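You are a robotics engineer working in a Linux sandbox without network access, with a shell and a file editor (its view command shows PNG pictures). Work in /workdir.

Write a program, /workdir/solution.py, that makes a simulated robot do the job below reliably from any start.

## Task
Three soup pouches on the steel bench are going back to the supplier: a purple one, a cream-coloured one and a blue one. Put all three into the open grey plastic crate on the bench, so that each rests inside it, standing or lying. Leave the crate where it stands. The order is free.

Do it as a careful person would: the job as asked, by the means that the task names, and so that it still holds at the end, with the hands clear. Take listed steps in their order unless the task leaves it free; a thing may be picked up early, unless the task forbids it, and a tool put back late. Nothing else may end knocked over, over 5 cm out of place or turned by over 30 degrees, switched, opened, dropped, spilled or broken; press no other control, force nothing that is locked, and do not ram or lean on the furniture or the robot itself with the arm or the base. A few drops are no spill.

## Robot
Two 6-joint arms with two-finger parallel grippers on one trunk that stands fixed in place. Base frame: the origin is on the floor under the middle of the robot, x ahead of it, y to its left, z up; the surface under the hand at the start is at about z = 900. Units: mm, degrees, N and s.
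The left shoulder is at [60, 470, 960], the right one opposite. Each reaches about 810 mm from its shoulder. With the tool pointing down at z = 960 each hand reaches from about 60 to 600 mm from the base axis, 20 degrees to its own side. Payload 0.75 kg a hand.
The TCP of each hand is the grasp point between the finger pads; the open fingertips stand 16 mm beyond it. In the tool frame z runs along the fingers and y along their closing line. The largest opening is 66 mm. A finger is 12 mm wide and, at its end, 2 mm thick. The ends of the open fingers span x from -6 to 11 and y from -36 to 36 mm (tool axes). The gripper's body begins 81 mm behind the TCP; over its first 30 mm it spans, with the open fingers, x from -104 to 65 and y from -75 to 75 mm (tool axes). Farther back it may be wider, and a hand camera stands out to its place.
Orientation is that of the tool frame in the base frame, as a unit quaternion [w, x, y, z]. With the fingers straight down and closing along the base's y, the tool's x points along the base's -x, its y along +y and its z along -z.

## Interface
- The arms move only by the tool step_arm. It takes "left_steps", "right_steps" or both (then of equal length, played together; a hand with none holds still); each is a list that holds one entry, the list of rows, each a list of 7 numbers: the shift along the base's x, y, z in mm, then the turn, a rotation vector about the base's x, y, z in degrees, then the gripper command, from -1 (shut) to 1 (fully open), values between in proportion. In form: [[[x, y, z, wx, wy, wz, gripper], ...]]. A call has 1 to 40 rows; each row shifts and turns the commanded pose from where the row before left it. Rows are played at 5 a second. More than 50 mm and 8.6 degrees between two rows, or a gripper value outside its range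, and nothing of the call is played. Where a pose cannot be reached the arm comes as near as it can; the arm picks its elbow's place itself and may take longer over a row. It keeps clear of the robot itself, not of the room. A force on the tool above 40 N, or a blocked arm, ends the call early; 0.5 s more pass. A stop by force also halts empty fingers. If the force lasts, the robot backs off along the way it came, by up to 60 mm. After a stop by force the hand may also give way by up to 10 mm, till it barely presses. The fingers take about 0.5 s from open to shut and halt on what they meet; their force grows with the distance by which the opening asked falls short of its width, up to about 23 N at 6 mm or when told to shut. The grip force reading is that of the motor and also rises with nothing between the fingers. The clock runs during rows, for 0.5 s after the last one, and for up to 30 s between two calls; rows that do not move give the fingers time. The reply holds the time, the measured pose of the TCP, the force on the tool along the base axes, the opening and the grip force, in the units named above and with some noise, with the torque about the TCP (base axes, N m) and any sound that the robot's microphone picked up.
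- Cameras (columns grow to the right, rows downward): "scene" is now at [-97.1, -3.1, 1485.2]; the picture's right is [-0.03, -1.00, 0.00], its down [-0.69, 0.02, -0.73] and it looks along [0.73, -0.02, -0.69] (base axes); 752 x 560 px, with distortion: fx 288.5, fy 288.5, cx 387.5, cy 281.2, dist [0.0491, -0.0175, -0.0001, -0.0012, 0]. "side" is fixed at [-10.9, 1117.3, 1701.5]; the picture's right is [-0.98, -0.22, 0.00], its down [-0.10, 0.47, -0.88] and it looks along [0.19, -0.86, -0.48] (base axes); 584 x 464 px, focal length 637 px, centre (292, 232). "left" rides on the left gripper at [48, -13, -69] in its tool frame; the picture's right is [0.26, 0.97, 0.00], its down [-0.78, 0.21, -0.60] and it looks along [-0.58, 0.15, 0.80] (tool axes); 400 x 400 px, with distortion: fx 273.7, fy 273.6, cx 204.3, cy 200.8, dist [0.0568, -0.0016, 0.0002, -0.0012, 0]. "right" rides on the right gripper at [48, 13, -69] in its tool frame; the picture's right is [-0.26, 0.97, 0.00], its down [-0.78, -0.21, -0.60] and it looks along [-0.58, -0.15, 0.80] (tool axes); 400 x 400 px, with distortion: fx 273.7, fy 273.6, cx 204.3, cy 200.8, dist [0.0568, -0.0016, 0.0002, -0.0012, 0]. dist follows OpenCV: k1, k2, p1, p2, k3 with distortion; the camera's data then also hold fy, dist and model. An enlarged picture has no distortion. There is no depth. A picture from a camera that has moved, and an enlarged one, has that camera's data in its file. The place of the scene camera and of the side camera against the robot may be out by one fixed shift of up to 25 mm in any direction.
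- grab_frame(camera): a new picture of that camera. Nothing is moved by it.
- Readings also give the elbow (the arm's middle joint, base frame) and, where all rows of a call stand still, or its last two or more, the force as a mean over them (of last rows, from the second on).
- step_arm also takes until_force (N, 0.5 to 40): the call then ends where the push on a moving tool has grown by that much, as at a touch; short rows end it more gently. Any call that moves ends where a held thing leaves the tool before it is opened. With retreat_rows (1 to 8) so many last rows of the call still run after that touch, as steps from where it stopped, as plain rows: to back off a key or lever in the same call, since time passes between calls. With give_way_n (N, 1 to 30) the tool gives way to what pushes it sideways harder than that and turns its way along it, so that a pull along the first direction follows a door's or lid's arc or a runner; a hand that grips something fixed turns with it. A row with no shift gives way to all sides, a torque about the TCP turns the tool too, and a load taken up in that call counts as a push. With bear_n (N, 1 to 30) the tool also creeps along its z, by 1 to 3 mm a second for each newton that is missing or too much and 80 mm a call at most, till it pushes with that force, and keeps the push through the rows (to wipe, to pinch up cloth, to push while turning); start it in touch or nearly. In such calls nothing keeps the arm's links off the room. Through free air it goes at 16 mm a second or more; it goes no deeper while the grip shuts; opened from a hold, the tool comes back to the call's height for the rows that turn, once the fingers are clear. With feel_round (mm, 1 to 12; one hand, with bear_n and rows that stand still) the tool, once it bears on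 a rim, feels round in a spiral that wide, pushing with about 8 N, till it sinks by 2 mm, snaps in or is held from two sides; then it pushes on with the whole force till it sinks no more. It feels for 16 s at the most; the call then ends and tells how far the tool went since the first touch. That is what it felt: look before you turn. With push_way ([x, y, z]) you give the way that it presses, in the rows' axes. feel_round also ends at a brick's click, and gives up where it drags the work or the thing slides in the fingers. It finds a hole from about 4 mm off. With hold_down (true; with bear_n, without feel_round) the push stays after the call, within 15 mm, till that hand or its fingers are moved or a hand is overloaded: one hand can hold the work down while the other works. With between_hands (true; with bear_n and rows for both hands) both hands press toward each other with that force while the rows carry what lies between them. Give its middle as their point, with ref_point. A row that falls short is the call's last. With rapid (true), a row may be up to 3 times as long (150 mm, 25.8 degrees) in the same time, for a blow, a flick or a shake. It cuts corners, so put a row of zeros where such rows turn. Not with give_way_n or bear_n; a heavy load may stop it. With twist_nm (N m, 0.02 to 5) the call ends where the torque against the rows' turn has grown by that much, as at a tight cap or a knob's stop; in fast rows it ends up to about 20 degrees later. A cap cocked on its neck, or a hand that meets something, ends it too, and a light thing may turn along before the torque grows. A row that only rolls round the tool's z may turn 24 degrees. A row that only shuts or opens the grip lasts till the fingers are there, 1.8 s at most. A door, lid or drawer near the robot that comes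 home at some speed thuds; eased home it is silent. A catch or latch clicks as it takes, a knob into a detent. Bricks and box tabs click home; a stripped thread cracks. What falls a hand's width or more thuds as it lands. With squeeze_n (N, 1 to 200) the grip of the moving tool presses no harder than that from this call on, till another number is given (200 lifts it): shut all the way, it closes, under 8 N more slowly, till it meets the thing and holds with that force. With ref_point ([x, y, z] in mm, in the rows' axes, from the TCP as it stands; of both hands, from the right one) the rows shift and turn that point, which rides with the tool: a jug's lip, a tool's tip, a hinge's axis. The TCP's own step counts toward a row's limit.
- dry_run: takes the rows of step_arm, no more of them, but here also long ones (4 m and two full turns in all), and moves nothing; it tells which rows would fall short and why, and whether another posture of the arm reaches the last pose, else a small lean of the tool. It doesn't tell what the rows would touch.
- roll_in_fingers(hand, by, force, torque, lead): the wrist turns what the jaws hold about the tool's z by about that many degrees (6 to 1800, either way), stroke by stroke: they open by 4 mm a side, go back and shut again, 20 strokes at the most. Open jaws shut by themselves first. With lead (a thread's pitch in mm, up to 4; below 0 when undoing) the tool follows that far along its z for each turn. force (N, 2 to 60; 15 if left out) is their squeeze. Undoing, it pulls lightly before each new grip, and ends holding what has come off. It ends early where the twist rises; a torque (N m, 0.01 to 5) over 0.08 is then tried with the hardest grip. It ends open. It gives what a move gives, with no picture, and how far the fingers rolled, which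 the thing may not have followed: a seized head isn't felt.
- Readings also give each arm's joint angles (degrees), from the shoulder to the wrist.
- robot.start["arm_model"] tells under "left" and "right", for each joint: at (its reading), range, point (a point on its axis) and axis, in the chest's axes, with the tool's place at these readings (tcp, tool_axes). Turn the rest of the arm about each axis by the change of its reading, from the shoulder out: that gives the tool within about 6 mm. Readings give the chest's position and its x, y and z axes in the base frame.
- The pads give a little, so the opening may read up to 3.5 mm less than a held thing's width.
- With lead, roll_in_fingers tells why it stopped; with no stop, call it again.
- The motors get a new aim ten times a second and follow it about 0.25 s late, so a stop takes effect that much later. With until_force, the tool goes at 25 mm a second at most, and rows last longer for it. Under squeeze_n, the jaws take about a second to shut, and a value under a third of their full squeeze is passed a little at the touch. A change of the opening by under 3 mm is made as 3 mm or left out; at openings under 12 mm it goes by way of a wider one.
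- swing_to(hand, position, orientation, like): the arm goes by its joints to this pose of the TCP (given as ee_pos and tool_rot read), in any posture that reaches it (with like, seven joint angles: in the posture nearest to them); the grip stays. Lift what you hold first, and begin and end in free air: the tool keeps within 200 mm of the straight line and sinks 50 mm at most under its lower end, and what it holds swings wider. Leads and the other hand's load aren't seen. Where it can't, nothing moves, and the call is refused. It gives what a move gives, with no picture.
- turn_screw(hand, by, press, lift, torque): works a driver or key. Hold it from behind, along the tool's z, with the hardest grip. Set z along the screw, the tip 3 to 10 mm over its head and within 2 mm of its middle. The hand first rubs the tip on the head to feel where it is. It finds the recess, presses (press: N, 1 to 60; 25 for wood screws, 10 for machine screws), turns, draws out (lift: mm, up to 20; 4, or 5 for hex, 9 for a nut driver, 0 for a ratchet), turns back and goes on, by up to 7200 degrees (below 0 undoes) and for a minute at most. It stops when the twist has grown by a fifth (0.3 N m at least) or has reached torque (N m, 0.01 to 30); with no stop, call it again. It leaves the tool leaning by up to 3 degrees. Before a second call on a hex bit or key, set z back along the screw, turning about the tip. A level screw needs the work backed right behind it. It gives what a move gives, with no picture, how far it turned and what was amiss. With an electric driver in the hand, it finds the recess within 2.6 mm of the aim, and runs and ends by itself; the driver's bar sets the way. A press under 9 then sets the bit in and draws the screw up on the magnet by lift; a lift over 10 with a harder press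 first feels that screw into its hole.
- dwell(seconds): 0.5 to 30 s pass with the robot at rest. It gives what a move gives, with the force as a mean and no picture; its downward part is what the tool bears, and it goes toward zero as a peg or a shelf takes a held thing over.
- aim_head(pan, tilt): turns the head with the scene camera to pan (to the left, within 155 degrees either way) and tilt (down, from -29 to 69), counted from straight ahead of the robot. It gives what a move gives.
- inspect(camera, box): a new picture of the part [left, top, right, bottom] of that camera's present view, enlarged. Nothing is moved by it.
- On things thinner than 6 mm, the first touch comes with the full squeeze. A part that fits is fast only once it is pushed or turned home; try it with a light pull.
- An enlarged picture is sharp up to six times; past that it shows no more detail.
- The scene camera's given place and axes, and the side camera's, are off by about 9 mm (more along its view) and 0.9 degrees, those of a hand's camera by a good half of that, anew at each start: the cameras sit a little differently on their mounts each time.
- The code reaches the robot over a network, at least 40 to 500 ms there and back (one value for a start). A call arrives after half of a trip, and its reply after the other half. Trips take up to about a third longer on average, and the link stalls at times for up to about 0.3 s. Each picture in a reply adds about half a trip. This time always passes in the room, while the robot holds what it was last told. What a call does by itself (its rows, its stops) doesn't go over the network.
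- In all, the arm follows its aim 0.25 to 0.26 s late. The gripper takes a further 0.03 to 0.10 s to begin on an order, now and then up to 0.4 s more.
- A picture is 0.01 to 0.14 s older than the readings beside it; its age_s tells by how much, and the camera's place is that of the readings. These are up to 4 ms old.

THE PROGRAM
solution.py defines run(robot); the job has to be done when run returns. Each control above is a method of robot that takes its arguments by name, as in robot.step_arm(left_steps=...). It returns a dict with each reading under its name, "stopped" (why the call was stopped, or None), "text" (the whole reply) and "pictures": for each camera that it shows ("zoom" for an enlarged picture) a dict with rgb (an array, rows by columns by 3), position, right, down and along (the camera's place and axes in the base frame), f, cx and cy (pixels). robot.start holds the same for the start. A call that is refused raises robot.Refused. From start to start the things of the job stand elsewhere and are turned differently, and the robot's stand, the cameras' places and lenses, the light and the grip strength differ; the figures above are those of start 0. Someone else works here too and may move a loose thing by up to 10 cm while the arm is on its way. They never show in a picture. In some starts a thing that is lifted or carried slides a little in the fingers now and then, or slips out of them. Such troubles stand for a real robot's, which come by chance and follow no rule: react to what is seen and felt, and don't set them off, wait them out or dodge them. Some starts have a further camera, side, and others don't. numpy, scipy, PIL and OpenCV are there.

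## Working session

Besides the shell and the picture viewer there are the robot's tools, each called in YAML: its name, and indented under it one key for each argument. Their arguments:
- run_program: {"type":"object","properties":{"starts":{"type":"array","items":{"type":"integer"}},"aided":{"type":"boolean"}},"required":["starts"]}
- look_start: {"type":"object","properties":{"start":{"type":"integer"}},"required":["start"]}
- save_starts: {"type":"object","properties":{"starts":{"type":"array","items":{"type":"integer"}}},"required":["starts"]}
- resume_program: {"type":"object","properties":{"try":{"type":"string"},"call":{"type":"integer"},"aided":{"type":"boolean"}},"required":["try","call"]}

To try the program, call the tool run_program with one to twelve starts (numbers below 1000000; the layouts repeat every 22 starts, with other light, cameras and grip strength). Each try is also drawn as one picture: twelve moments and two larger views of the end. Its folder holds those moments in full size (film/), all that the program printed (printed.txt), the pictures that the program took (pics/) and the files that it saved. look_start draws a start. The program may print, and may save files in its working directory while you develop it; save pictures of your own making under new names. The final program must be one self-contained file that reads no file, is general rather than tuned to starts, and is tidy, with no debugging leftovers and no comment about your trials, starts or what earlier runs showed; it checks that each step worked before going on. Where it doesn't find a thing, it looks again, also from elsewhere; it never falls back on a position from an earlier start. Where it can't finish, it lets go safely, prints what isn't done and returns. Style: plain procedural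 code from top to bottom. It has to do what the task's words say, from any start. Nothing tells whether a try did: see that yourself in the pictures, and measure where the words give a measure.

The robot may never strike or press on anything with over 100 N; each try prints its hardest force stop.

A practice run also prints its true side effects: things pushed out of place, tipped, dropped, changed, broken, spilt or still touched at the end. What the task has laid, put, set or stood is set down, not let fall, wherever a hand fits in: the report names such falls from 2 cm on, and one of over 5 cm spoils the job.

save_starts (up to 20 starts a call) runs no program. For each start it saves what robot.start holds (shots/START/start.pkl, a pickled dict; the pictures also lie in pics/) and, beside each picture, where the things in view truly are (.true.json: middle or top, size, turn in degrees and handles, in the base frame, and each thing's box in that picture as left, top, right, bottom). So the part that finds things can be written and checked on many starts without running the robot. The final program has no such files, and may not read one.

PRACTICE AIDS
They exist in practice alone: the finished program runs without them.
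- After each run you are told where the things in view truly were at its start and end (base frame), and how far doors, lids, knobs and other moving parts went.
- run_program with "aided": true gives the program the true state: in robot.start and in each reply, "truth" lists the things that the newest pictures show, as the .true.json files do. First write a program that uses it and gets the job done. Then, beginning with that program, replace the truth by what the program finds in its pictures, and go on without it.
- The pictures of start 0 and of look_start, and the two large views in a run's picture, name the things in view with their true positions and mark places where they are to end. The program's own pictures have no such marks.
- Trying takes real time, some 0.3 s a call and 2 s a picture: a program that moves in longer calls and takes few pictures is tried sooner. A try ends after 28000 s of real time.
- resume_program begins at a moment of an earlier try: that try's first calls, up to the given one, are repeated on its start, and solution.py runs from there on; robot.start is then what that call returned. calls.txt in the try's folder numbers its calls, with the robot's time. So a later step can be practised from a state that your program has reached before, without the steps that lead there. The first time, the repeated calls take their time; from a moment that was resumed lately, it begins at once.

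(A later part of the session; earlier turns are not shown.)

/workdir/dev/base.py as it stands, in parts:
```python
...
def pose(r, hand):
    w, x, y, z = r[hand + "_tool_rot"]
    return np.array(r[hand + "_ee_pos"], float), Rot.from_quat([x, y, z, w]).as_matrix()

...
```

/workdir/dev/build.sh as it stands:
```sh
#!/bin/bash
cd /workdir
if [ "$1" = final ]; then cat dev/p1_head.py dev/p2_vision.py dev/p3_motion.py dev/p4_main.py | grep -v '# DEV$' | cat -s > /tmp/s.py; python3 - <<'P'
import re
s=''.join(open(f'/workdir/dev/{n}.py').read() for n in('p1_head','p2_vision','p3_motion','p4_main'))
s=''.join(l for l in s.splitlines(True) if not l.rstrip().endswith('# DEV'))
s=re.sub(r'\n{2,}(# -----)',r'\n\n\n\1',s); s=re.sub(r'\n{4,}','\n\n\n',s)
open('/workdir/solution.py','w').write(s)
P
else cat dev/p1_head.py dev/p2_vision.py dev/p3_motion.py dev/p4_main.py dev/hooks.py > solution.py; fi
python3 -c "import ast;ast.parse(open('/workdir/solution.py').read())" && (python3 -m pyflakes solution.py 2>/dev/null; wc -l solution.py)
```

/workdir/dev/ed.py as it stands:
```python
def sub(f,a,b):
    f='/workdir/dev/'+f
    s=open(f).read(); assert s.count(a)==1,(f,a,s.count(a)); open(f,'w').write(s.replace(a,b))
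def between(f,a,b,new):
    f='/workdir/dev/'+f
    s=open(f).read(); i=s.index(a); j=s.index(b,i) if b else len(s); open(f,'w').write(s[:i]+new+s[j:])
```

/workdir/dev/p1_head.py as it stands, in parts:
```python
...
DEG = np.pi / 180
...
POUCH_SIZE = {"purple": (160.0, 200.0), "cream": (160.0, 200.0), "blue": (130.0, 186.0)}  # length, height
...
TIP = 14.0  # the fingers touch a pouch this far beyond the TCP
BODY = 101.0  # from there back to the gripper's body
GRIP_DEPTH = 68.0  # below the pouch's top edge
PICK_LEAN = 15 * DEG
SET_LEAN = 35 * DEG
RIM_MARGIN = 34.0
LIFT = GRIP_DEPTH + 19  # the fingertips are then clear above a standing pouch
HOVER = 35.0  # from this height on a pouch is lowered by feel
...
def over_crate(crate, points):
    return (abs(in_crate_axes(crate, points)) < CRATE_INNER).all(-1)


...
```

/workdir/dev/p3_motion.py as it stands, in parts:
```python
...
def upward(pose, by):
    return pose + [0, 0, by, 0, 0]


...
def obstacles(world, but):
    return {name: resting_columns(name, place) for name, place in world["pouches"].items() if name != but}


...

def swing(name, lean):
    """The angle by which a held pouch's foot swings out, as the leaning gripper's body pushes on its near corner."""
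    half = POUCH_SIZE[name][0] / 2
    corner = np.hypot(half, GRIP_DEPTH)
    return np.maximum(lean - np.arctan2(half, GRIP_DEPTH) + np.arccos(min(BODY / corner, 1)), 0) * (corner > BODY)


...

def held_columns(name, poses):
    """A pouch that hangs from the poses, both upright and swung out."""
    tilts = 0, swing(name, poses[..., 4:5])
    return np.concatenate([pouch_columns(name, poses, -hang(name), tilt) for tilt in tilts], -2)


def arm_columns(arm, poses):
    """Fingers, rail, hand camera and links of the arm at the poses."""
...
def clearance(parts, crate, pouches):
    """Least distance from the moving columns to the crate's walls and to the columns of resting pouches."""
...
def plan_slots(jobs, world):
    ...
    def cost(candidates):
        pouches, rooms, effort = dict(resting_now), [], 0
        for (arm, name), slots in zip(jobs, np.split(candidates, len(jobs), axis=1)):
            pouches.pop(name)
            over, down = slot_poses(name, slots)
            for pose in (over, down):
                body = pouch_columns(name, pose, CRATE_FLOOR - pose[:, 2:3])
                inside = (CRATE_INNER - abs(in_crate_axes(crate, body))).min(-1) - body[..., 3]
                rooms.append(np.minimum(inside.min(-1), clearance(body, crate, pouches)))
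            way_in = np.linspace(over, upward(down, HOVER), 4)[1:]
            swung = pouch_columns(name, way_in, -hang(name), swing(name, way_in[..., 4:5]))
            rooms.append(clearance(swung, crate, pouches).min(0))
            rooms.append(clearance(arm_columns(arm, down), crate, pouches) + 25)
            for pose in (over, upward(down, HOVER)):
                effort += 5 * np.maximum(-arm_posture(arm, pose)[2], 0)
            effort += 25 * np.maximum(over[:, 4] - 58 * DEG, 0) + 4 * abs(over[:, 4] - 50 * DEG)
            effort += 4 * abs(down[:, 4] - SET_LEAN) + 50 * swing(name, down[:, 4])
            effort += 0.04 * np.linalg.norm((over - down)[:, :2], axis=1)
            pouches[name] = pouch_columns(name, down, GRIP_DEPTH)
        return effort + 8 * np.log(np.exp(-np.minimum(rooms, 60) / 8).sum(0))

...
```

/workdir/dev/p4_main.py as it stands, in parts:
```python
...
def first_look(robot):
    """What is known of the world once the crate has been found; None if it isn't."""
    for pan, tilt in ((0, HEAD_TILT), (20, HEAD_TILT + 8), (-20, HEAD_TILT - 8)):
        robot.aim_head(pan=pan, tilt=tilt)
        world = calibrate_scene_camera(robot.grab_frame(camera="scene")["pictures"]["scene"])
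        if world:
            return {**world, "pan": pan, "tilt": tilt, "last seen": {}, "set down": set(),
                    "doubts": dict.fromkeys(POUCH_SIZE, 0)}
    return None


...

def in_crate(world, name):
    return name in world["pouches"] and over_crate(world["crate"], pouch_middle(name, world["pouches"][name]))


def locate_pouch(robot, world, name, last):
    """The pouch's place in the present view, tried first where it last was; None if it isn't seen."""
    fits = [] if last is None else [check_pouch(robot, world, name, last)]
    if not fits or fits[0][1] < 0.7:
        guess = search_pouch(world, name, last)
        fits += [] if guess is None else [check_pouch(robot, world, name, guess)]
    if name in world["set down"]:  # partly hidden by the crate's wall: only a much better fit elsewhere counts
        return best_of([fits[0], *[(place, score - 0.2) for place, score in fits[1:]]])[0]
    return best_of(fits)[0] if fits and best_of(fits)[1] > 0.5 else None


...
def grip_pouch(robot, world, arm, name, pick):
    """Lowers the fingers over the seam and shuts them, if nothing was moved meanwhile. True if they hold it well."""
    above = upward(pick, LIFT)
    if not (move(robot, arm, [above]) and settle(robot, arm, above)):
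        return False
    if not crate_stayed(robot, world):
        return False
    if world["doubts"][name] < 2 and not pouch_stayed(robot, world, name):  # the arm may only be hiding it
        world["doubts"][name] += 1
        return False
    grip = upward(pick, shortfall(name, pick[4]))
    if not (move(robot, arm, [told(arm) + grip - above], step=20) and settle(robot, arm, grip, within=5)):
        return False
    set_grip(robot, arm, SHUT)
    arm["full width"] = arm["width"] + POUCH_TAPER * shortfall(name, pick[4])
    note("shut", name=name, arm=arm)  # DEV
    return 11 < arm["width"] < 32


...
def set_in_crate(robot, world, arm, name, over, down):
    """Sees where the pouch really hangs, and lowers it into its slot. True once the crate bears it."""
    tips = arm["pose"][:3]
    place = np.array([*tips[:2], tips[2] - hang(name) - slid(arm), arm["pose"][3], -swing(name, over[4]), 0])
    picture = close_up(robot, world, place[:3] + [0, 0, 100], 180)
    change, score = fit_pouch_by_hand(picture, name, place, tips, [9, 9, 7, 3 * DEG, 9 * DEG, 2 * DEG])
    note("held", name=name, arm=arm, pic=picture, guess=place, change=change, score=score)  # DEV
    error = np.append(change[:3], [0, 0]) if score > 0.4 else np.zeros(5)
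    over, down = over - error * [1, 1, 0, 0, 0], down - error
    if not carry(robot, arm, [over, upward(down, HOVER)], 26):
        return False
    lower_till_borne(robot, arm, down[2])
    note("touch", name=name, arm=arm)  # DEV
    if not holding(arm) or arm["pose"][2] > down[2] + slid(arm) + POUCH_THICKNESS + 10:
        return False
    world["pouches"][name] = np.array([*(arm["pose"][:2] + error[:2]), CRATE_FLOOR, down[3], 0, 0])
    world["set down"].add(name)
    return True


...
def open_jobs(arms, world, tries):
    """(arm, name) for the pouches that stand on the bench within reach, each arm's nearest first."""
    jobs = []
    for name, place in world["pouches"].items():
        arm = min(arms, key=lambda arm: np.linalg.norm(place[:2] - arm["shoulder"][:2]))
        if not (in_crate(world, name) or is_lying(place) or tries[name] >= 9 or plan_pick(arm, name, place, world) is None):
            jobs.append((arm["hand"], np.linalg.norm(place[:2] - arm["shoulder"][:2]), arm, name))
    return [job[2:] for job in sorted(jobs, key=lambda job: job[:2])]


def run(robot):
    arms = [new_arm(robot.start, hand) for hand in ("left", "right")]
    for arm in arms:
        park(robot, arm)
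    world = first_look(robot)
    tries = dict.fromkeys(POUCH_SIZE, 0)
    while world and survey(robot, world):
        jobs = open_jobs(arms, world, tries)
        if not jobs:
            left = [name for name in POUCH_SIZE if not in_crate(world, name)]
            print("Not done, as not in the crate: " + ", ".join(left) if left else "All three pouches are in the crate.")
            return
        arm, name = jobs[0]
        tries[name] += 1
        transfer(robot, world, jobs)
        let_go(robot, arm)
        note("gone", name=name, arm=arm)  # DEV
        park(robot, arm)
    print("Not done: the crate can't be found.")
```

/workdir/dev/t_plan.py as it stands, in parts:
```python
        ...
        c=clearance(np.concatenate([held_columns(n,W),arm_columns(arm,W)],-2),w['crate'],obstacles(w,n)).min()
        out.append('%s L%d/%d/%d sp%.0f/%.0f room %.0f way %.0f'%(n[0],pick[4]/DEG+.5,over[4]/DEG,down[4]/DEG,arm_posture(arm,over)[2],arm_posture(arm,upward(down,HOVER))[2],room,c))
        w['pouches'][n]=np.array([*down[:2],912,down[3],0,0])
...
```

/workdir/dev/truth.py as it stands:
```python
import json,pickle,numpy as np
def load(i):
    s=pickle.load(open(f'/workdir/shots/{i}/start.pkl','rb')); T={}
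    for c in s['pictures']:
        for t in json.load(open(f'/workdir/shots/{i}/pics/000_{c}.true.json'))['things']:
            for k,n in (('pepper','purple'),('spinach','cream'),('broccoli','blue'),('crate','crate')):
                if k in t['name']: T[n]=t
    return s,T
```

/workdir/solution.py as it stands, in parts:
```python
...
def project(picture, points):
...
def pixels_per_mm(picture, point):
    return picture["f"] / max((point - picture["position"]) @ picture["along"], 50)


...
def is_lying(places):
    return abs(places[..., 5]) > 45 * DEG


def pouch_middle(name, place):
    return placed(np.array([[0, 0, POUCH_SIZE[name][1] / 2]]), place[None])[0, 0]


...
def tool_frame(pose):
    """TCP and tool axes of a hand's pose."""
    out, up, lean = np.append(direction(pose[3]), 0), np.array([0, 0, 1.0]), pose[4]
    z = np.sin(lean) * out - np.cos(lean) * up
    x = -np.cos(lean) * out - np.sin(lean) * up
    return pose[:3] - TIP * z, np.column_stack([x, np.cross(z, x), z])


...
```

```bash
cd /workdir/dev && cat > /tmp/e.py <<'E'
from ed import *
sub('p1_head.py','''BODY = 101.0  # from there back to the gripper's body
GRIP_DEPTH = 68.0  # below the pouch's top edge
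PICK_LEAN = 15 * DEG
SET_LEAN = 35 * DEG
''','''GRIP_DEPTH = 68.0  # below the pouch's top edge
FREE_LEAN = 33 * DEG  # with more lean the gripper's body bears on that edge
BODY_BACK = 70.0  # it does so this far behind the fingertips
PICK_LEAN = 15 * DEG
''')
between('p3_motion.py','def swing(','def held_columns(','''def swing(lean):
    """The angle by which the gripper's body swings a held pouch's foot forward."""
    return np.maximum(lean - FREE_LEAN, 0)


def shortfall(lean):
    """How much less deep a standing pouch is gripped, so that the gripper's body stays off it."""
    return BODY_BACK * swing(lean + 6 * DEG)


''')
sub('p3_motion.py','tilts = 0, swing(name, poses[..., 4:5])','tilts = 0, swing(poses[..., 4:5])')
sub('p3_motion.py','swing(name, way_in[..., 4:5])','swing(way_in[..., 4:5])')
sub('p3_motion.py','4 * abs(down[:, 4] - SET_LEAN) + 50 * swing(name, down[:, 4])','4 * abs(down[:, 4] - FREE_LEAN) + 50 * swing(down[:, 4])')
sub('p4_main.py','upward(pick, shortfall(name, pick[4]))','upward(pick, shortfall(pick[4]))')
sub('p4_main.py','POUCH_TAPER * shortfall(name, pick[4])','POUCH_TAPER * shortfall(pick[4])')
sub('p4_main.py','-swing(name, over[4]), 0])','-0.85 * swing(over[4]), 0])')
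sub('p4_main.py','''    if name in world["set down"]:  # partly hidden by the crate's wall: only a much better fit elsewhere counts
''','''    if last is not None and in_crate(world, name, last):  # partly hidden there: only a much better fit elsewhere counts
''')
sub('p4_main.py','''def in_crate(world, name):
    return name in world["pouches"] and over_crate(world["crate"], pouch_middle(name, world["pouches"][name]))''','''def in_crate(world, name, place):
    return place is not None and over_crate(world["crate"], pouch_middle(name, place))''')
sub('p4_main.py','if last is not None and in_crate(world, name, last):','if in_crate(world, name, last):')
sub('p4_main.py','''"last seen": {}, "set down": set(),
                    "doubts": dict.fromkeys(POUCH_SIZE, 0)}''','''"last seen": {}, "doubts": dict.fromkeys(POUCH_SIZE, 0)}''')
sub('p4_main.py','''    world["set down"].add(name)
''','')
sub('p4_main.py','if not (in_crate(world, name) or is_lying(place)','if not (in_crate(world, name, place) or is_lying(place)')
sub('p4_main.py','if not in_crate(world, name)]','if not in_crate(world, name, world["pouches"].get(name))]')
E
PYTHONPATH=. python3 /tmp/e.py && cd /workdir && dev/build.sh && grep -n "SET_LEAN\|set down\|BODY" solution.py; export OMP_NUM_THREADS=1; (python3 dev/t_plan.py 1 3 4 6 8 > /tmp/a.txt &  python3 dev/t_plan.py 11 13 14 17 9 > /tmp/b.txt; wait); cat /tmp/a.txt /tmp/b.txt
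```

```text
1006 solution.py
33:BODY_BACK = 70.0  # it does so this far behind the fingertips
522:    return BODY_BACK * swing(lean + 6 * DEG)
1 b L15/59/35 sp2/0 room 0 way 45 | p L15/62/32 sp0/3 room 0 way 43 | c L15/40/30 sp15/104 room 0 way 45 46s
3 p L15/67/37 sp0/0 room 0 way 37 | b L15/58/32 sp0/9 room 0 way 22 | c L15/56/32 sp0/27 room 0 way 45 46s
4 b L15/60/33 sp1/0 room 0 way 45 | p L20/68/38 sp0/0 room 0 way 27 | c L15/49/33 sp18/85 room 0 way 44 43s
6 b L15/58/32 sp1/1 room 0 way 44 | p L15/65/34 sp0/0 room 0 way 33 | c L15/58/33 sp0/0 room 0 way 42 45s
8 b L15/58/32 sp3/7 room 0 way 44 | p L15/64/33 sp0/0 room 0 way 36 | c L25/61/35 sp0/0 room 0 way 44 44s
11 p L15/67/38 sp4/1 room 0 way 45 | b L15/59/32 sp0/4 room 0 way 23 | c L15/62/32 sp0/0 room 0 way 33 47s
13 b L15/57/33 sp0/0 room 0 way 34 | p L15/64/33 sp0/0 room 0 way 26 | c L15/50/30 sp11/59 room 0 way 46 43s
14 b L15/60/32 sp1/0 room 0 way 44 | p L15/63/33 sp0/0 room 0 way 38 | c L15/62/31 sp0/0 room 0 way 45 44s
17 b L0/58/32 sp0/1 room 0 way 43 | p L15/64/33 sp0/0 room 0 way 36 | c L15/63/33 sp0/0 room 0 way 45 40s
9 b L15/60/33 sp0/-0 room 0 way 44 | p L15/63/32 sp0/0 room 0 way 36 | c L15/47/28 sp0/50 room 0 way 45 41s
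```

```bash
cd /workdir/dev && sed -i 's/-0.85 \* swing(over\[4\])/-swing(over[4])/' p4_main.py && python3 - <<'E'
s=open('t_plan.py').read()
s=s.replace("room=0","wi=np.linspace(over,down,12); room=clearance(held_columns(n,wi),w['crate'],obstacles(w,n)).min(); ra=clearance(arm_columns(arm,wi),w['crate'],obstacles(w,n)).min()").replace("room %.0f way","room %.0f arm %.0f way").replace("[2],room,c)","[2],room,ra,c)")
open('t_plan.py','w').write(s)
E
cd /workdir && dev/build.sh; export OMP_NUM_THREADS=1; (python3 dev/t_plan.py 1 3 4 6 8 > /tmp/a.txt &  python3 dev/t_plan.py 11 13 14 17 9 > /tmp/b.txt; wait); cat /tmp/a.txt /tmp/b.txt
```

```text
1006 solution.py
1 b L15/59/35 sp2/0 room 40 arm 12 way 45 | p L15/62/32 sp0/3 room 40 arm 15 way 43 | c L15/40/30 sp15/104 room 58 arm 35 way 45 43s
3 p L15/67/37 sp0/0 room 18 arm 3 way 37 | b L15/58/32 sp0/9 room 21 arm -4 way 22 | c L15/56/32 sp0/27 room 42 arm 27 way 45 43s
4 b L15/60/33 sp1/0 room 12 arm -5 way 45 | p L20/68/38 sp0/0 room 14 arm -6 way 27 | c L15/49/33 sp18/85 room 60 arm 35 way 44 42s
6 b L15/58/32 sp1/1 room 25 arm -3 way 44 | p L15/65/34 sp0/0 room 23 arm 0 way 33 | c L15/58/33 sp0/0 room 41 arm 19 way 42 43s
8 b L15/58/32 sp3/7 room 36 arm 15 way 44 | p L15/64/33 sp0/0 room 27 arm 3 way 36 | c L25/61/35 sp0/0 room 42 arm 19 way 44 42s
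11 p L15/67/38 sp4/1 room 18 arm -0 way 45 | b L15/59/32 sp0/4 room 22 arm -3 way 23 | c L15/62/32 sp0/0 room 38 arm 28 way 33 45s
13 b L15/57/33 sp0/0 room 24 arm -1 way 34 | p L15/64/33 sp0/0 room 23 arm 2 way 26 | c L15/50/30 sp11/59 room 59 arm 35 way 46 37s
14 b L15/60/32 sp1/0 room 32 arm -4 way 44 | p L15/63/33 sp0/0 room 30 arm 3 way 38 | c L15/62/31 sp0/0 room 45 arm 29 way 45 42s
17 b L0/58/32 sp0/1 room 26 arm -4 way 43 | p L15/64/33 sp0/0 room 26 arm 2 way 36 | c L15/63/33 sp0/0 room 43 arm 20 way 45 45s
9 b L15/60/33 sp0/-0 room 35 arm 3 way 44 | p L15/63/32 sp0/0 room 27 arm 3 way 36 | c L15/47/28 sp0/50 room 49 arm 29 way 45 42s
```

```bash
cd /workdir && cat > /tmp/cam.py <<'E'
import sys,pickle; sys.path.insert(0,'.')
from solution import *
ims=[]
for run in ('024_start26','024_start11','024_start3'):
    for e in pickle.load(open(f'runs/{run}/log.pkl','rb')):
        if e['tag']=='held' and len(ims)<4 and e['arm']['hand']=='left':
            p=e['pic']; im=np.ascontiguousarray(p['rgb']); pose=e['arm']['pose'].copy(); pose[:3]+=e['change'][:3]
            tcp,ax=tool_frame(pose); tips=pose[:3]
            for under,aside,back,r,c in ((55,0,95,14,(255,0,0)),(48,-13,83,2,(0,255,0)),(0,0,0,2,(255,255,0)),(28,0,110,20,(0,255,255))):
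                q=tips+under*ax[:,0]+aside*ax[:,1]-back*ax[:,2]; u=project(p,q)
                cv2.circle(im,tuple(int(v) for v in u),int(r*pixels_per_mm(p,q)),c,1)
            ims.append(im)
cv2.imwrite('dev/a.png',np.vstack([np.hstack(ims[:2]),np.hstack(ims[2:4])])[...,::-1])
E
python3 /tmp/cam.py
```

```text
(no output)
```

View /workdir/dev/a.png

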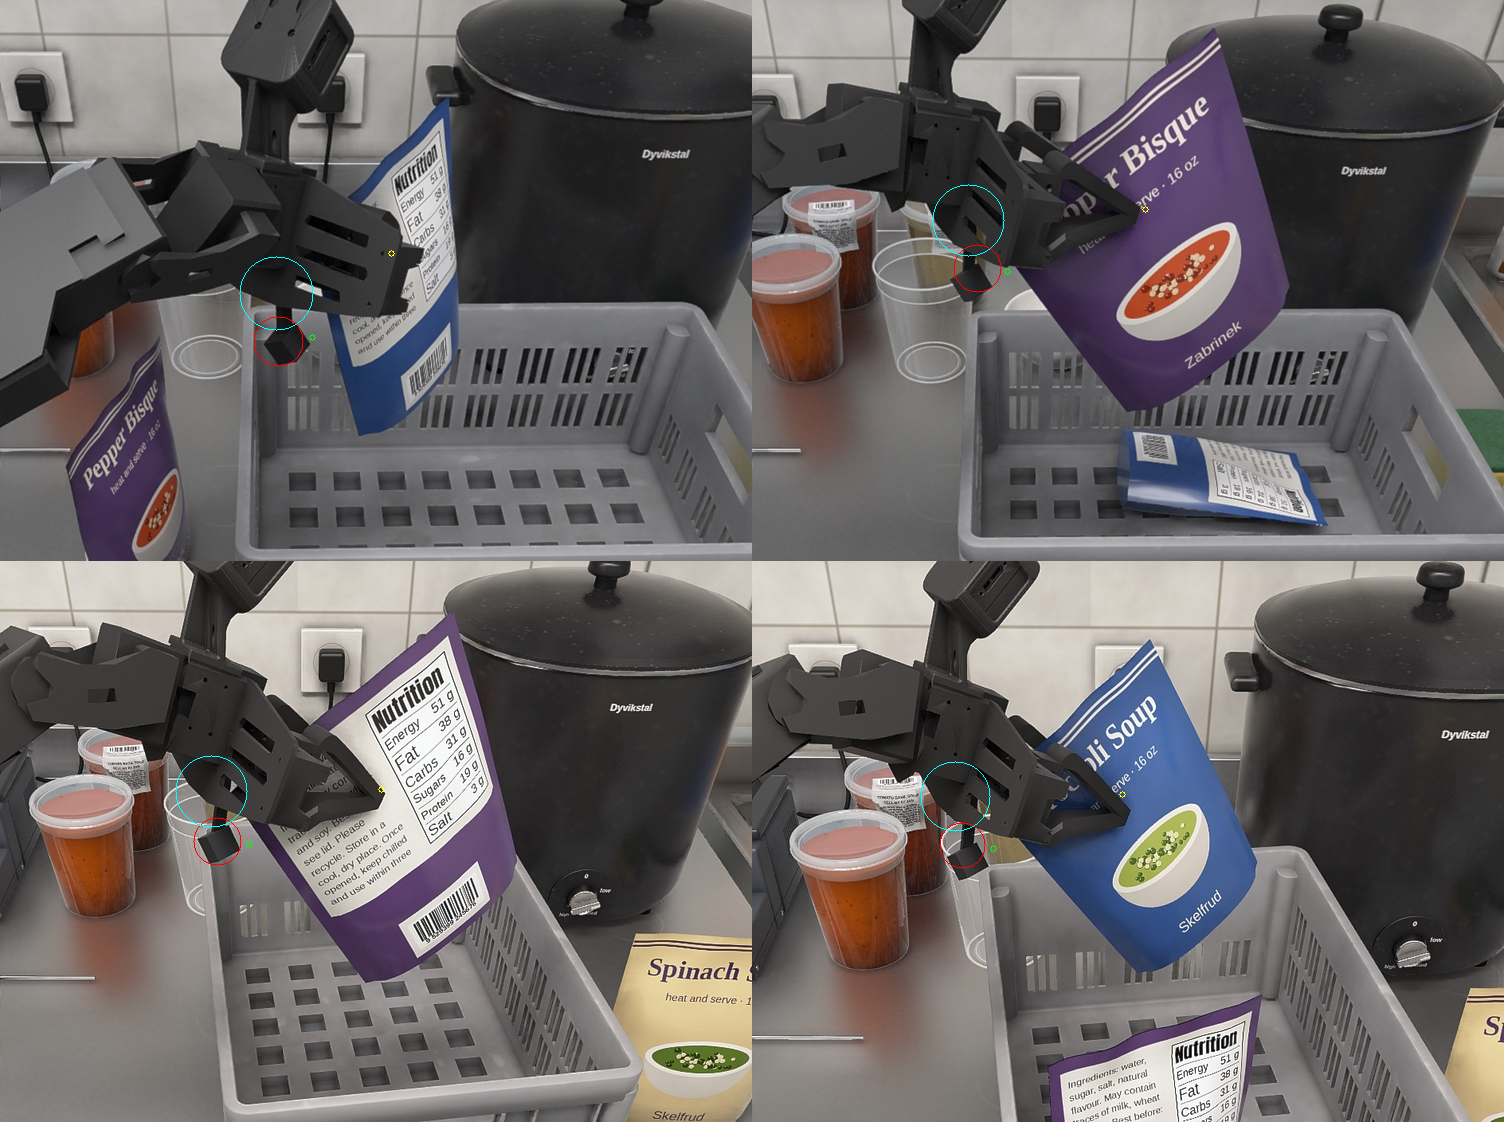

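run_program:
  starts: [11,25,48,28,35,36,39,30]
  aided: true

```text
start 11: the program ran to its end; ended at 262 s after 99 calls; force stops 0; side effects: none; picture: runs/027_start11/film.png
truly, at the start (base frame, mm): pepper bisque pouch middle [368.0, 219.0, 1000.0], turned 63.0 degrees; returns crate middle [497.0, -72.0, 985.0], turned -172.0 degrees; spinach soup pouch middle [442.0, -344.0, 1000.0], turned -93.0 degrees; broccoli soup pouch middle [515.0, 394.0, 993.0], turned 3.0 degrees; sponge middle [628.0, -490.0, 916.0]; thermometer key middle [630.0, 420.0, 919.0], slid to -0.0 (shut 0.0, open 2.0); probe thermometer middle [630.0, 330.0, 909.0], turned -90.0 degrees; tub lid middle [645.0, 570.0, 904.0], turned -90.0 degrees
truly, at the end (base frame, mm): pepper bisque pouch middle [442.0, -34.0, 1012.0], turned 134.0 degrees; returns crate middle [497.0, -72.0, 985.0], turned -172.0 degrees; spinach soup pouch middle [440.0, -158.0, 1012.0], turned -179.0 degrees; broccoli soup pouch middle [355.0, -48.0, 1005.0], turned -73.0 degrees
truly, parts that move: thermometer key slides from 0 (shut) to 2 (open) mm: -0 at the start, -0 to -0 on the way, -0 at the end; printer switch turns from -24 (shut) to 24 (open) degrees: -24 at the start, -24 to -24 on the way, -24 at the end; feed key slides from 0 (shut) to 2 (open) mm: -0 at the start, -0 to -0 on the way, -0 at the end; top bench drawer unit drawer slides from 0 (shut) to 635 (open) mm: 0 at the start, 0 to 0 on the way, 0 at the end; soup kettle heat dial turns from 210 (shut) to 0 (open) degrees: 140 at the start, 140 to 140 on the way, 140 at the end; print key slides from 0 (shut) to 2 (open) mm: -0 at the start, -0 to -0 on the way, -0 at the end; shop scale tare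 button slides from 0 (shut) to 2 (open) mm: -0 at the start, -0 to -0 on the way, -0 at the end; printer cover turns from 0 (shut) to 100 (open) degrees: -0 at the start, -0 to -0 on the way, -0 at the end
All three pouches are in the crate.
looks 3 plans 3 helds 3

start 25: the program ran to its end; ended at 242 s after 90 calls; force stops 0; side effects: spinach pouch on the floor; picture: runs/027_start25/film.png
truly, at the start (base frame, mm): pepper bisque pouch middle [409.0, 298.0, 1000.0], turned -141.0 degrees; returns crate middle [469.0, -87.0, 985.0], turned -174.0 degrees; spinach soup pouch middle [414.0, -448.0, 1000.0], turned 79.0 degrees; broccoli soup pouch middle [466.0, 454.0, 993.0], turned 94.0 degrees; thermometer key middle [630.0, 470.0, 919.0], slid to -0.0 (shut 0.0, open 2.0); sponge middle [628.0, -440.0, 916.0]; probe thermometer middle [630.0, 380.0, 909.0], turned -90.0 degrees
truly, at the end (base frame, mm): pepper bisque pouch middle [349.0, -58.0, 1012.0], turned 112.0 degrees; returns crate middle [468.0, -85.0, 985.0], turned -174.0 degrees; spinach soup pouch middle [54.0, -262.0, 53.0], turned -167.0 degrees; broccoli soup pouch middle [422.0, -2.0, 1005.0], turned 139.0 degrees
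truly, parts that move: thermometer key slides from 0 (shut) to 2 (open) mm: -0 at the start, -0 to -0 on the way, -0 at the end; printer switch turns from -24 (shut) to 24 (open) degrees: -24 at the start, -24 to -24 on the way, -24 at the end; feed key slides from 0 (shut) to 2 (open) mm: -0 at the start, -0 to -0 on the way, -0 at the end; print key slides from 0 (shut) to 2 (open) mm: -0 at the start, -0 to -0 on the way, -0 at the end; top bench drawer unit drawer slides from 0 (shut) to 635 (open) mm: 0 at the start, 0 to 0 on the way, 0 at the end; shop scale tare button slides from 0 (shut) to 2 (open) mm: -0 at the start, -0 to -0 on the way, -0 at the end; soup kettle heat dial turns from 210 (shut) to 0 (open) degrees: 140 at the start, 140 to 140 on the way, 140 at the end
      STOP stopped in row 18 (right hand): the held thing left the tool; the commanded (479 -252 1266 39 43) w0.0 F19 | ahead -219 aside 82 down 379 dyaw 55 tilt 129 foot 795
Not done, as not in the crate: cream
looks 3 plans 3 helds 2

start 48: the program ran to its end; ended at 458 s after 198 calls; force stops 0; side effects: none; picture: runs/027_start48/film.png
truly, at the start (base frame, mm): pepper bisque pouch middle [420.0, 131.0, 1000.0], turned -17.0 degrees; returns crate middle [442.0, -156.0, 985.0], turned -89.0 degrees; spinach soup pouch middle [393.0, -449.0, 1000.0], turned 178.0 degrees; broccoli soup pouch middle [328.0, 356.0, 993.0], turned 136.0 degrees; sponge middle [578.0, -490.0, 916.0]; thermometer key middle [580.0, 420.0, 919.0], slid to -0.0 (shut 0.0, open 2.0); probe thermometer middle [580.0, 330.0, 909.0], turned -90.0 degrees; tub lid middle [595.0, 570.0, 904.0], turned -90.0 degrees; soup kettle heat dial middle [668.0, -320.0, 952.0], turned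 to 140.0 degrees (shut 210.0, open 0.0); print key middle [699.0, 465.0, 954.0], slid to -0.0 (shut 0.0, open 2.0)
truly, at the end (base frame, mm): pepper bisque pouch middle [392.0, -96.0, 1012.0], turned -61.0 degrees; returns crate middle [442.0, -156.0, 985.0], turned -89.0 degrees; spinach soup pouch middle [441.0, -258.0, 1012.0], turned -164.0 degrees; broccoli soup pouch middle [328.0, 356.0, 993.0], turned 136.0 degrees
truly, parts that move: thermometer key slides from 0 (shut) to 2 (open) mm: -0 at the start, -0 to -0 on the way, -0 at the end; soup kettle heat dial turns from 210 (shut) to 0 (open) degrees: 140 at the start, 140 to 140 on the way, 140 at the end; print key slides from 0 (shut) to 2 (open) mm: -0 at the start, -0 to -0 on the way, -0 at the end; printer switch turns from -24 (shut) to 24 (open) degrees: -24 at the start, -24 to -24 on the way, -24 at the end; feed key slides from 0 (shut) to 2 (open) mm: -0 at the start, -0 to -0 on the way, -0 at the end
Not done, as not in the crate: blue
looks 21 plans 3 helds 2

start 28: the program ran to its end; ended at 776 s after 409 calls; force stops 1, the hardest at 40 N; side effects: none; picture: runs/027_start28/film.png
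truly, at the start (base frame, mm): pepper bisque pouch middle [402.0, 267.0, 1000.0], turned 149.0 degrees; returns crate middle [490.0, -60.0, 985.0], turned -174.0 degrees; spinach soup pouch middle [415.0, -370.0, 1000.0], turned -30.0 degrees; broccoli soup pouch middle [344.0, 486.0, 993.0], turned 95.0 degrees; thermometer key middle [630.0, 520.0, 919.0], slid to -0.0 (shut 0.0, open 2.0); probe thermometer middle [630.0, 430.0, 909.0], turned -90.0 degrees; sponge middle [628.0, -390.0, 916.0]
truly, at the end (base frame, mm): pepper bisque pouch middle [439.0, 122.0, 1000.0], turned 172.0 degrees; returns crate middle [490.0, -60.0, 985.0], turned -174.0 degrees; spinach soup pouch middle [432.0, -63.0, 1012.0], turned 51.0 degrees; broccoli soup pouch middle [348.0, 492.0, 993.0], turned 78.0 degrees
truly, parts that move: thermometer key slides from 0 (shut) to 2 (open) mm: -0 at the start, -0 to -0 on the way, -0 at the end; printer switch turns from -24 (shut) to 24 (open) degrees: -24 at the start, -24 to -24 on the way, -24 at the end; print key slides from 0 (shut) to 2 (open) mm: -0 at the start, -0 to -0 on the way, -0 at the end; feed key slides from 0 (shut) to 2 (open) mm: -0 at the start, -0 to -0 on the way, -0 at the end; top bench drawer unit drawer slides from 0 (shut) to 635 (open) mm: 0 at the start, 0 to 0 on the way, 0 at the end; soup kettle heat dial turns from 210 (shut) to 0 (open) degrees: 140 at the start, 140 to 140 on the way, 140 at the end
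      STOP stopped in row 7 (left hand): the force on the tool passed its limit at 40  (334 495 1067 -165 5) w66.0 F12 | ahead -7 aside 11 down 81 dyaw 79 tilt 0 foot 892
Not done, as not in the crate: purple, blue
looks 28 plans 12 helds 1

start 35: the program ran to its end; ended at 263 s after 100 calls; force stops 0; side effects: none; picture: runs/027_start35/film.png
truly, at the start (base frame, mm): pepper bisque pouch middle [380.0, 180.0, 1000.0], turned 0.0 degrees; returns crate middle [488.0, -85.0, 985.0], turned -95.0 degrees; spinach soup pouch middle [451.0, -475.0, 1000.0], turned 113.0 degrees; broccoli soup pouch middle [366.0, 295.0, 993.0], turned 126.0 degrees; sponge middle [578.0, -490.0, 916.0]; thermometer key middle [580.0, 420.0, 919.0], slid to -0.0 (shut 0.0, open 2.0); probe thermometer middle [580.0, 330.0, 909.0], turned -90.0 degrees; tub lid middle [595.0, 570.0, 904.0], turned -90.0 degrees; soup kettle heat dial middle [668.0, -320.0, 952.0], turned to 140.0 degrees (shut 210.0, open 0.0); print key middle [699.0, 465.0, 954.0], slid to -0.0 (shut 0.0, open 2.0); printer switch middle [670.0, 380.0, 918.0], turned to -24.0 degrees (shut -24.0, open 24.0)
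truly, at the end (base frame, mm): pepper bisque pouch middle [472.0, 40.0, 1012.0], turned -30.0 degrees; returns crate middle [488.0, -85.0, 985.0], turned -95.0 degrees; spinach soup pouch middle [467.0, -169.0, 1012.0], turned -159.0 degrees; broccoli soup pouch middle [421.0, -26.0, 1005.0], turned 119.0 degrees
truly, parts that move: thermometer key slides from 0 (shut) to 2 (open) mm: -0 at the start, -0 to -0 on the way, -0 at the end; soup kettle heat dial turns from 210 (shut) to 0 (open) degrees: 140 at the start, 140 to 140 on the way, 140 at the end; print key slides from 0 (shut) to 2 (open) mm: -0 at the start, -0 to -0 on the way, -0 at the end; printer switch turns from -24 (shut) to 24 (open) degrees: -24 at the start, -24 to -24 on the way, -24 at the end; feed key slides from 0 (shut) to 2 (open) mm: -0 at the start, -0 to -0 on the way, -0 at the end; top bench drawer unit drawer slides from 0 (shut) to 635 (open) mm: 0 at the start, 0 to 0 on the way, 0 at the end
All three pouches are in the crate.
looks 3 plans 3 helds 3

start 36: the program ran to its end; ended at 303 s after 99 calls; force stops 0; side effects: none; picture: runs/027_start36/film.png
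truly, at the start (base frame, mm): pepper bisque pouch middle [364.0, 194.0, 1000.0], turned 53.0 degrees; returns crate middle [422.0, -89.0, 985.0], turned 10.0 degrees; spinach soup pouch middle [399.0, -391.0, 1000.0], turned 143.0 degrees; broccoli soup pouch middle [428.0, 399.0, 993.0], turned 123.0 degrees; thermometer key middle [580.0, 470.0, 919.0], slid to -0.0 (shut 0.0, open 2.0); sponge middle [578.0, -440.0, 916.0]; probe thermometer middle [580.0, 380.0, 909.0], turned -90.0 degrees; tub lid middle [595.0, 620.0, 904.0], turned -90.0 degrees; printer switch middle [670.0, 430.0, 918.0], turned to -24.0 degrees (shut -24.0, open 24.0); feed key middle [699.0, 445.0, 954.0], slid to -0.0 (shut 0.0, open 2.0); print key middle [699.0, 515.0, 954.0], slid to -0.0 (shut 0.0, open 2.0)
truly, at the end (base frame, mm): pepper bisque pouch middle [298.0, -106.0, 1012.0], turned 113.0 degrees; returns crate middle [422.0, -89.0, 985.0], turned 10.0 degrees; spinach soup pouch middle [480.0, -133.0, 1012.0], turned -149.0 degrees; broccoli soup pouch middle [370.0, -40.0, 1005.0], turned 137.0 degrees
truly, parts that move: thermometer key slides from 0 (shut) to 2 (open) mm: -0 at the start, -0 to -0 on the way, -0 at the end; printer switch turns from -24 (shut) to 24 (open) degrees: -24 at the start, -24 to -24 on the way, -24 at the end; feed key slides from 0 (shut) to 2 (open) mm: -0 at the start, -0 to -0 on the way, -0 at the end; print key slides from 0 (shut) to 2 (open) mm: -0 at the start, -0 to -0 on the way, -0 at the end; shop scale tare button slides from 0 (shut) to 2 (open) mm: -0 at the start, -0 to -0 on the way, -0 at the end; top bench drawer unit drawer slides from 0 (shut) to 635 (open) mm: 0 at the start, 0 to 0 on the way, 0 at the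 end; soup kettle heat dial turns from 210 (shut) to 0 (open) degrees: 140 at the start, 140 to 140 on the way, 140 at the end
All three pouches are in the crate.
looks 3 plans 3 helds 3

start 39: the program ran to its end; ended at 361 s after 116 calls; force stops 0; side effects: none; picture: runs/027_start39/film.png
truly, at the start (base frame, mm): pepper bisque pouch middle [438.0, 265.0, 1000.0], turned 2.0 degrees; returns crate middle [491.0, -54.0, 985.0], turned 11.0 degrees; spinach soup pouch middle [411.0, -451.0, 1000.0], turned -39.0 degrees; broccoli soup pouch middle [383.0, 379.0, 993.0], turned 52.0 degrees; thermometer key middle [630.0, 470.0, 919.0], slid to -0.0 (shut 0.0, open 2.0); sponge middle [628.0, -440.0, 916.0]; probe thermometer middle [630.0, 380.0, 909.0], turned -90.0 degrees
truly, at the end (base frame, mm): pepper bisque pouch middle [359.0, -46.0, 1012.0], turned -81.0 degrees; returns crate middle [491.0, -53.0, 985.0], turned 10.0 degrees; spinach soup pouch middle [537.0, -108.0, 1012.0], turned 33.0 degrees; broccoli soup pouch middle [431.0, -8.0, 1005.0], turned 124.0 degrees
truly, parts that move: thermometer key slides from 0 (shut) to 2 (open) mm: -0 at the start, -0 to -0 on the way, -0 at the end; printer switch turns from -24 (shut) to 24 (open) degrees: -24 at the start, -24 to -24 on the way, -24 at the end; feed key slides from 0 (shut) to 2 (open) mm: -0 at the start, -0 to -0 on the way, -0 at the end; print key slides from 0 (shut) to 2 (open) mm: -0 at the start, -0 to -0 on the way, -0 at the end; top bench drawer unit drawer slides from 0 (shut) to 635 (open) mm: 0 at the start, 0 to 0 on the way, 0 at the end; soup kettle heat dial turns from 210 (shut) to 0 (open) degrees: 140 at the start, 140 to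 140 on the way, 140 at the end
      STOP stopped in row 10 (left hand): the held thing left the tool; the commanded  (383 392 1229 -96 32) w0.0 F2 | ahead 19 aside 0 down 236 dyaw 5 tilt 0 foot 900
All three pouches are in the crate.
looks 4 plans 4 helds 3

start 30: the program ran to its end; ended at 256 s after 97 calls; force stops 0; side effects: none; picture: runs/027_start30/film.png
truly, at the start (base frame, mm): pepper bisque pouch middle [381.0, 185.0, 1000.0], turned 174.0 degrees; returns crate middle [488.0, -38.0, 985.0], turned 7.0 degrees; spinach soup pouch middle [557.0, -352.0, 1000.0], turned -178.0 degrees; broccoli soup pouch middle [410.0, 394.0, 993.0], turned -96.0 degrees; sponge middle [628.0, -490.0, 916.0]; thermometer key middle [630.0, 420.0, 919.0], slid to -0.0 (shut 0.0, open 2.0); probe thermometer middle [630.0, 330.0, 909.0], turned -90.0 degrees; tub lid middle [645.0, 570.0, 904.0], turned -90.0 degrees
truly, at the end (base frame, mm): pepper bisque pouch middle [350.0, -30.0, 1012.0], turned 103.0 degrees; returns crate middle [488.0, -38.0, 985.0], turned 7.0 degrees; spinach soup pouch middle [536.0, -81.0, 1012.0], turned -157.0 degrees; broccoli soup pouch middle [442.0, 18.0, 1005.0], turned -27.0 degrees
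truly, parts that move: thermometer key slides from 0 (shut) to 2 (open) mm: -0 at the start, -0 to -0 on the way, -0 at the end; print key slides from 0 (shut) to 2 (open) mm: -0 at the start, -0 to -0 on the way, -0 at the end; feed key slides from 0 (shut) to 2 (open) mm: -0 at the start, -0 to -0 on the way, -0 at the end; printer switch turns from -24 (shut) to 24 (open) degrees: -24 at the start, -24 to -24 on the way, -24 at the end; shop scale tare button slides from 0 (shut) to 2 (open) mm: -0 at the start, -0 to -0 on the way, -0 at the end; top bench drawer unit drawer slides from 0 (shut) to 635 (open) mm: 0 at the start, 0 to 0 on the way, 0 at the end; soup kettle heat dial turns from 210 (shut) to 0 (open) degrees: 140 at the start, 140 to 140 on the way, 140 at the end
All three pouches are in the crate.
looks 3 plans 3 helds 3
```

```bash
cd /workdir/runs && echo 25; grep -v "check\|crate \|step" 027_start25/trace.txt | cut -c1-170 | tail -12; echo 39;  grep -v "check\|crate \|step" 027_start39/trace.txt | cut -c1-170 | head -20; echo 48; grep -v "step" 027_start48/trace.txt | cut -c1-150 | head -24
```

```text
25
t154  touch   blue (420 -17 1047 -41 34) w21.2 F16 | ahead -1 aside 2 down 32 dyaw 1 tilt 7 foot 918
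t164  gone    blue (408 -9 1144 -41 44) w66.0 F20 | ahead 6 aside 14 down 139 dyaw 0 tilt 0 foot 912
t171  world    purple(357 -58 912 -68 0) cream(422 -452 900 77 0) blue(430 -4 912 -42 0) shift(2 7 15)
t182  look    cream s0.90 (367 -490 1141 35 0) change(-2 7 -11 5 -1 0) err(5 3 -11 4) tilt0
t182  plan    cream (419 -445 1032 83 15)(503 -127 1253 33 55)(540 -121 1044 33 32)
t193  pre     cream s1.17 nearby 1.17
t200  shut    cream (418 -446 1029 83 15) w20.8 F1 | ahead -4 aside 3 down 29 dyaw -4 tilt 0 foot 900
t206  lift     (418 -446 1126 83 15) w19.6 F21 | ahead -5 aside 3 down 33 dyaw -5 tilt 2 foot 991
      STOP stopped in row 18 (right hand): the held thing left the tool; the commanded (479 -252 1266 39 43) w0.0 F19 | ahead -219 aside 82 down 379 dyaw 55 tilt 129 foot
t210  way      (479 -252 1266 39 43) w0.0 F19 | ahead -219 aside 82 down 379 dyaw 55 tilt 129 foot 795 off(-24 -124 -3)
t217  gone    cream (462 -267 1264 39 41) w66.0 F21 | ahead -314 aside 260 down 1211 dyaw -26 tilt 74 foot -4
t236  world    purple(358 -57 912 -70 0) blue(430 -1 912 -42 0) cream(806 148 900 55 0) shift(2 9 15)
39
t10   calibration  s0.85 
t10   world    purple(440 264 900 3 0) cream(386 -435 900 139 0) blue(386 379 900 49 0) shift(0 0 10)
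t29   look    blue s0.76 (319 373 1141 7 0) change(-4 -1 -1 9 0 1) err(-1 0 -1 5) tilt0
t29   plan    blue (382 379 1018 -123 15)(424 -6 1234 -38 61)(439 0 1030 -38 33)
t60   pre     blue s0.72 nearby 0.72
t68   shut    blue (382 379 1018 -123 16) w20.7 F8 | ahead -1 aside 1 down 25 dyaw -5 tilt 0 foot 900
t74   lift     (382 380 1108 -123 16) w20.0 F21 | ahead -2 aside 0 down 29 dyaw -5 tilt 2 foot 984
      STOP stopped in row 10 (left hand): the held thing left the tool; the commanded  (383 392 1229 -96 32) w0.0 F2 | ahead 19 aside 0 down 236 dyaw 5 tilt 0 foot 900
t78   way      (383 392 1229 -96 32) w0.0 F2 | ahead 19 aside 0 down 236 dyaw 5 tilt 0 foot 900 off(-42 398 -20)
t87   gone    blue (386 411 1229 -96 44) w66.0 F11 | ahead 39 aside -1 down 236 dyaw 5 tilt 0 foot 900
t93   world    purple(438 264 900 3 0) cream(385 -437 900 139 0) blue(381 370 900 90 0) shift(-3 0 10)
t111  look    blue s0.75 (421 419 1140 -132 1) change(1 6 0 3 -1 1) err(1 4 0 5) tilt0
t111  plan    blue (382 377 1018 -86 15)(396 -21 1234 -53 59)(432 -10 1030 -53 33)
t141  pre     blue s1.07 nearby 1.07
t149  shut    blue (381 377 1019 -87 15) w20.5 F4 | ahead 4 aside -0 down 26 dyaw -4 tilt 0 foot 900
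t156  lift     (379 377 1111 -87 15) w20.5 F18 | ahead 4 aside 1 down 26 dyaw -4 tilt 1 foot 992
t162  way      (394 -22 1233 -53 56) w20.2 F27 | ahead 10 aside -1 down 27 dyaw -3 tilt 6 foot 1106 off(-2 -1 -13)
t162  held    blue s0.84 change(-2 -10 1 -2 21 3) (394 -22 1233 -53 56) w20.2 F27 | ahead 10 aside -1 down 27 dyaw -3 tilt 6 foot 1106
t169  way      (428 -2 1068 -54 31) w20.2 F30 | ahead -1 aside -2 down 30 dyaw -1 tilt 15 foot 931 off(-6 -2 -9)
t178  touch   blue (430 -3 1033 -54 33) w20.0 F21 | ahead 5 aside -2 down 28 dyaw -2 tilt 0 foot 912
48
t9    calibration  s0.90 
t9    crate    s0.90 err(-3 -14 0)
t9    check   purple s1.00 (417 117 900 -17 0) err(-3 -14 0 0) tilt0
t9    check   cream s1.02 (390 -465 900 -3 0) err(-3 -16 0 -1) tilt0
t9    check   blue s1.24 (327 339 900 135 0) err(-1 -17 0 -1) tilt0
t9    world    purple(417 117 900 -17 0) cream(390 -465 900 -3 0) blue(327 339 900 135 0) shift(0 0 15)
t30   look    blue s0.46 (321 405 1139 -86 0) change(2 28 -5 -1 -2 3) err(1 11 -5 -2) tilt0
t36   look    blue s0.43 (267 339 1136 -3 0) change(0 20 -4 0 -4 -8) err(0 3 -4 -1) tilt0
t41   gone    blue (261 342 1180 -3 0) w66.0 F13 | ahead 66 aside 17 down 187 dyaw -41 tilt 0 foot 900
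t46   crate    s0.90 err(-3 -14 0)
t46   check   purple s1.00 (417 117 900 -17 0) err(-3 -14 0 0) tilt0
t46   check   cream s1.00 (390 -465 900 -3 0) err(-3 -16 0 -1) tilt0
t46   check   blue s1.24 (328 339 900 135 0) err(0 -17 0 -1) tilt0
t46   world    purple(417 117 900 -17 0) cream(390 -465 900 -3 0) blue(328 339 900 135 0) shift(0 0 15)
t55   look    blue s0.39 (321 406 1139 -87 1) change(1 30 -6 -1 -1 4) err(1 13 -6 -2) tilt0
t61   look    blue s0.52 (266 341 1137 -3 0) change(0 21 -5 0 -4 -7) err(0 4 -5 -1) tilt0
t66   gone    blue (262 342 1179 -3 0) w66.0 F15 | ahead 65 aside 17 down 186 dyaw -41 tilt 0 foot 900
t70   crate    s0.90 err(-3 -14 0)
t70   check   purple s0.99 (417 117 900 -17 0) err(-3 -14 0 0) tilt0
t70   check   cream s1.00 (390 -465 900 -3 0) err(-3 -16 0 -1) tilt0
t70   check   blue s1.24 (328 339 900 135 0) err(0 -17 0 -1) tilt0
t70   world    purple(417 117 900 -17 0) cream(390 -465 900 -3 0) blue(328 339 900 135 0) shift(0 0 15)
t80   look    blue s0.43 (322 404 1140 -86 0) change(2 32 -5 -2 -1 4) err(2 15 -5 -3) tilt0
t86   look    blue s0.52 (266 339 1137 -3 0) change(0 21 -5 0 -4 -8) err(-1 4 -5 -1) tilt0
```

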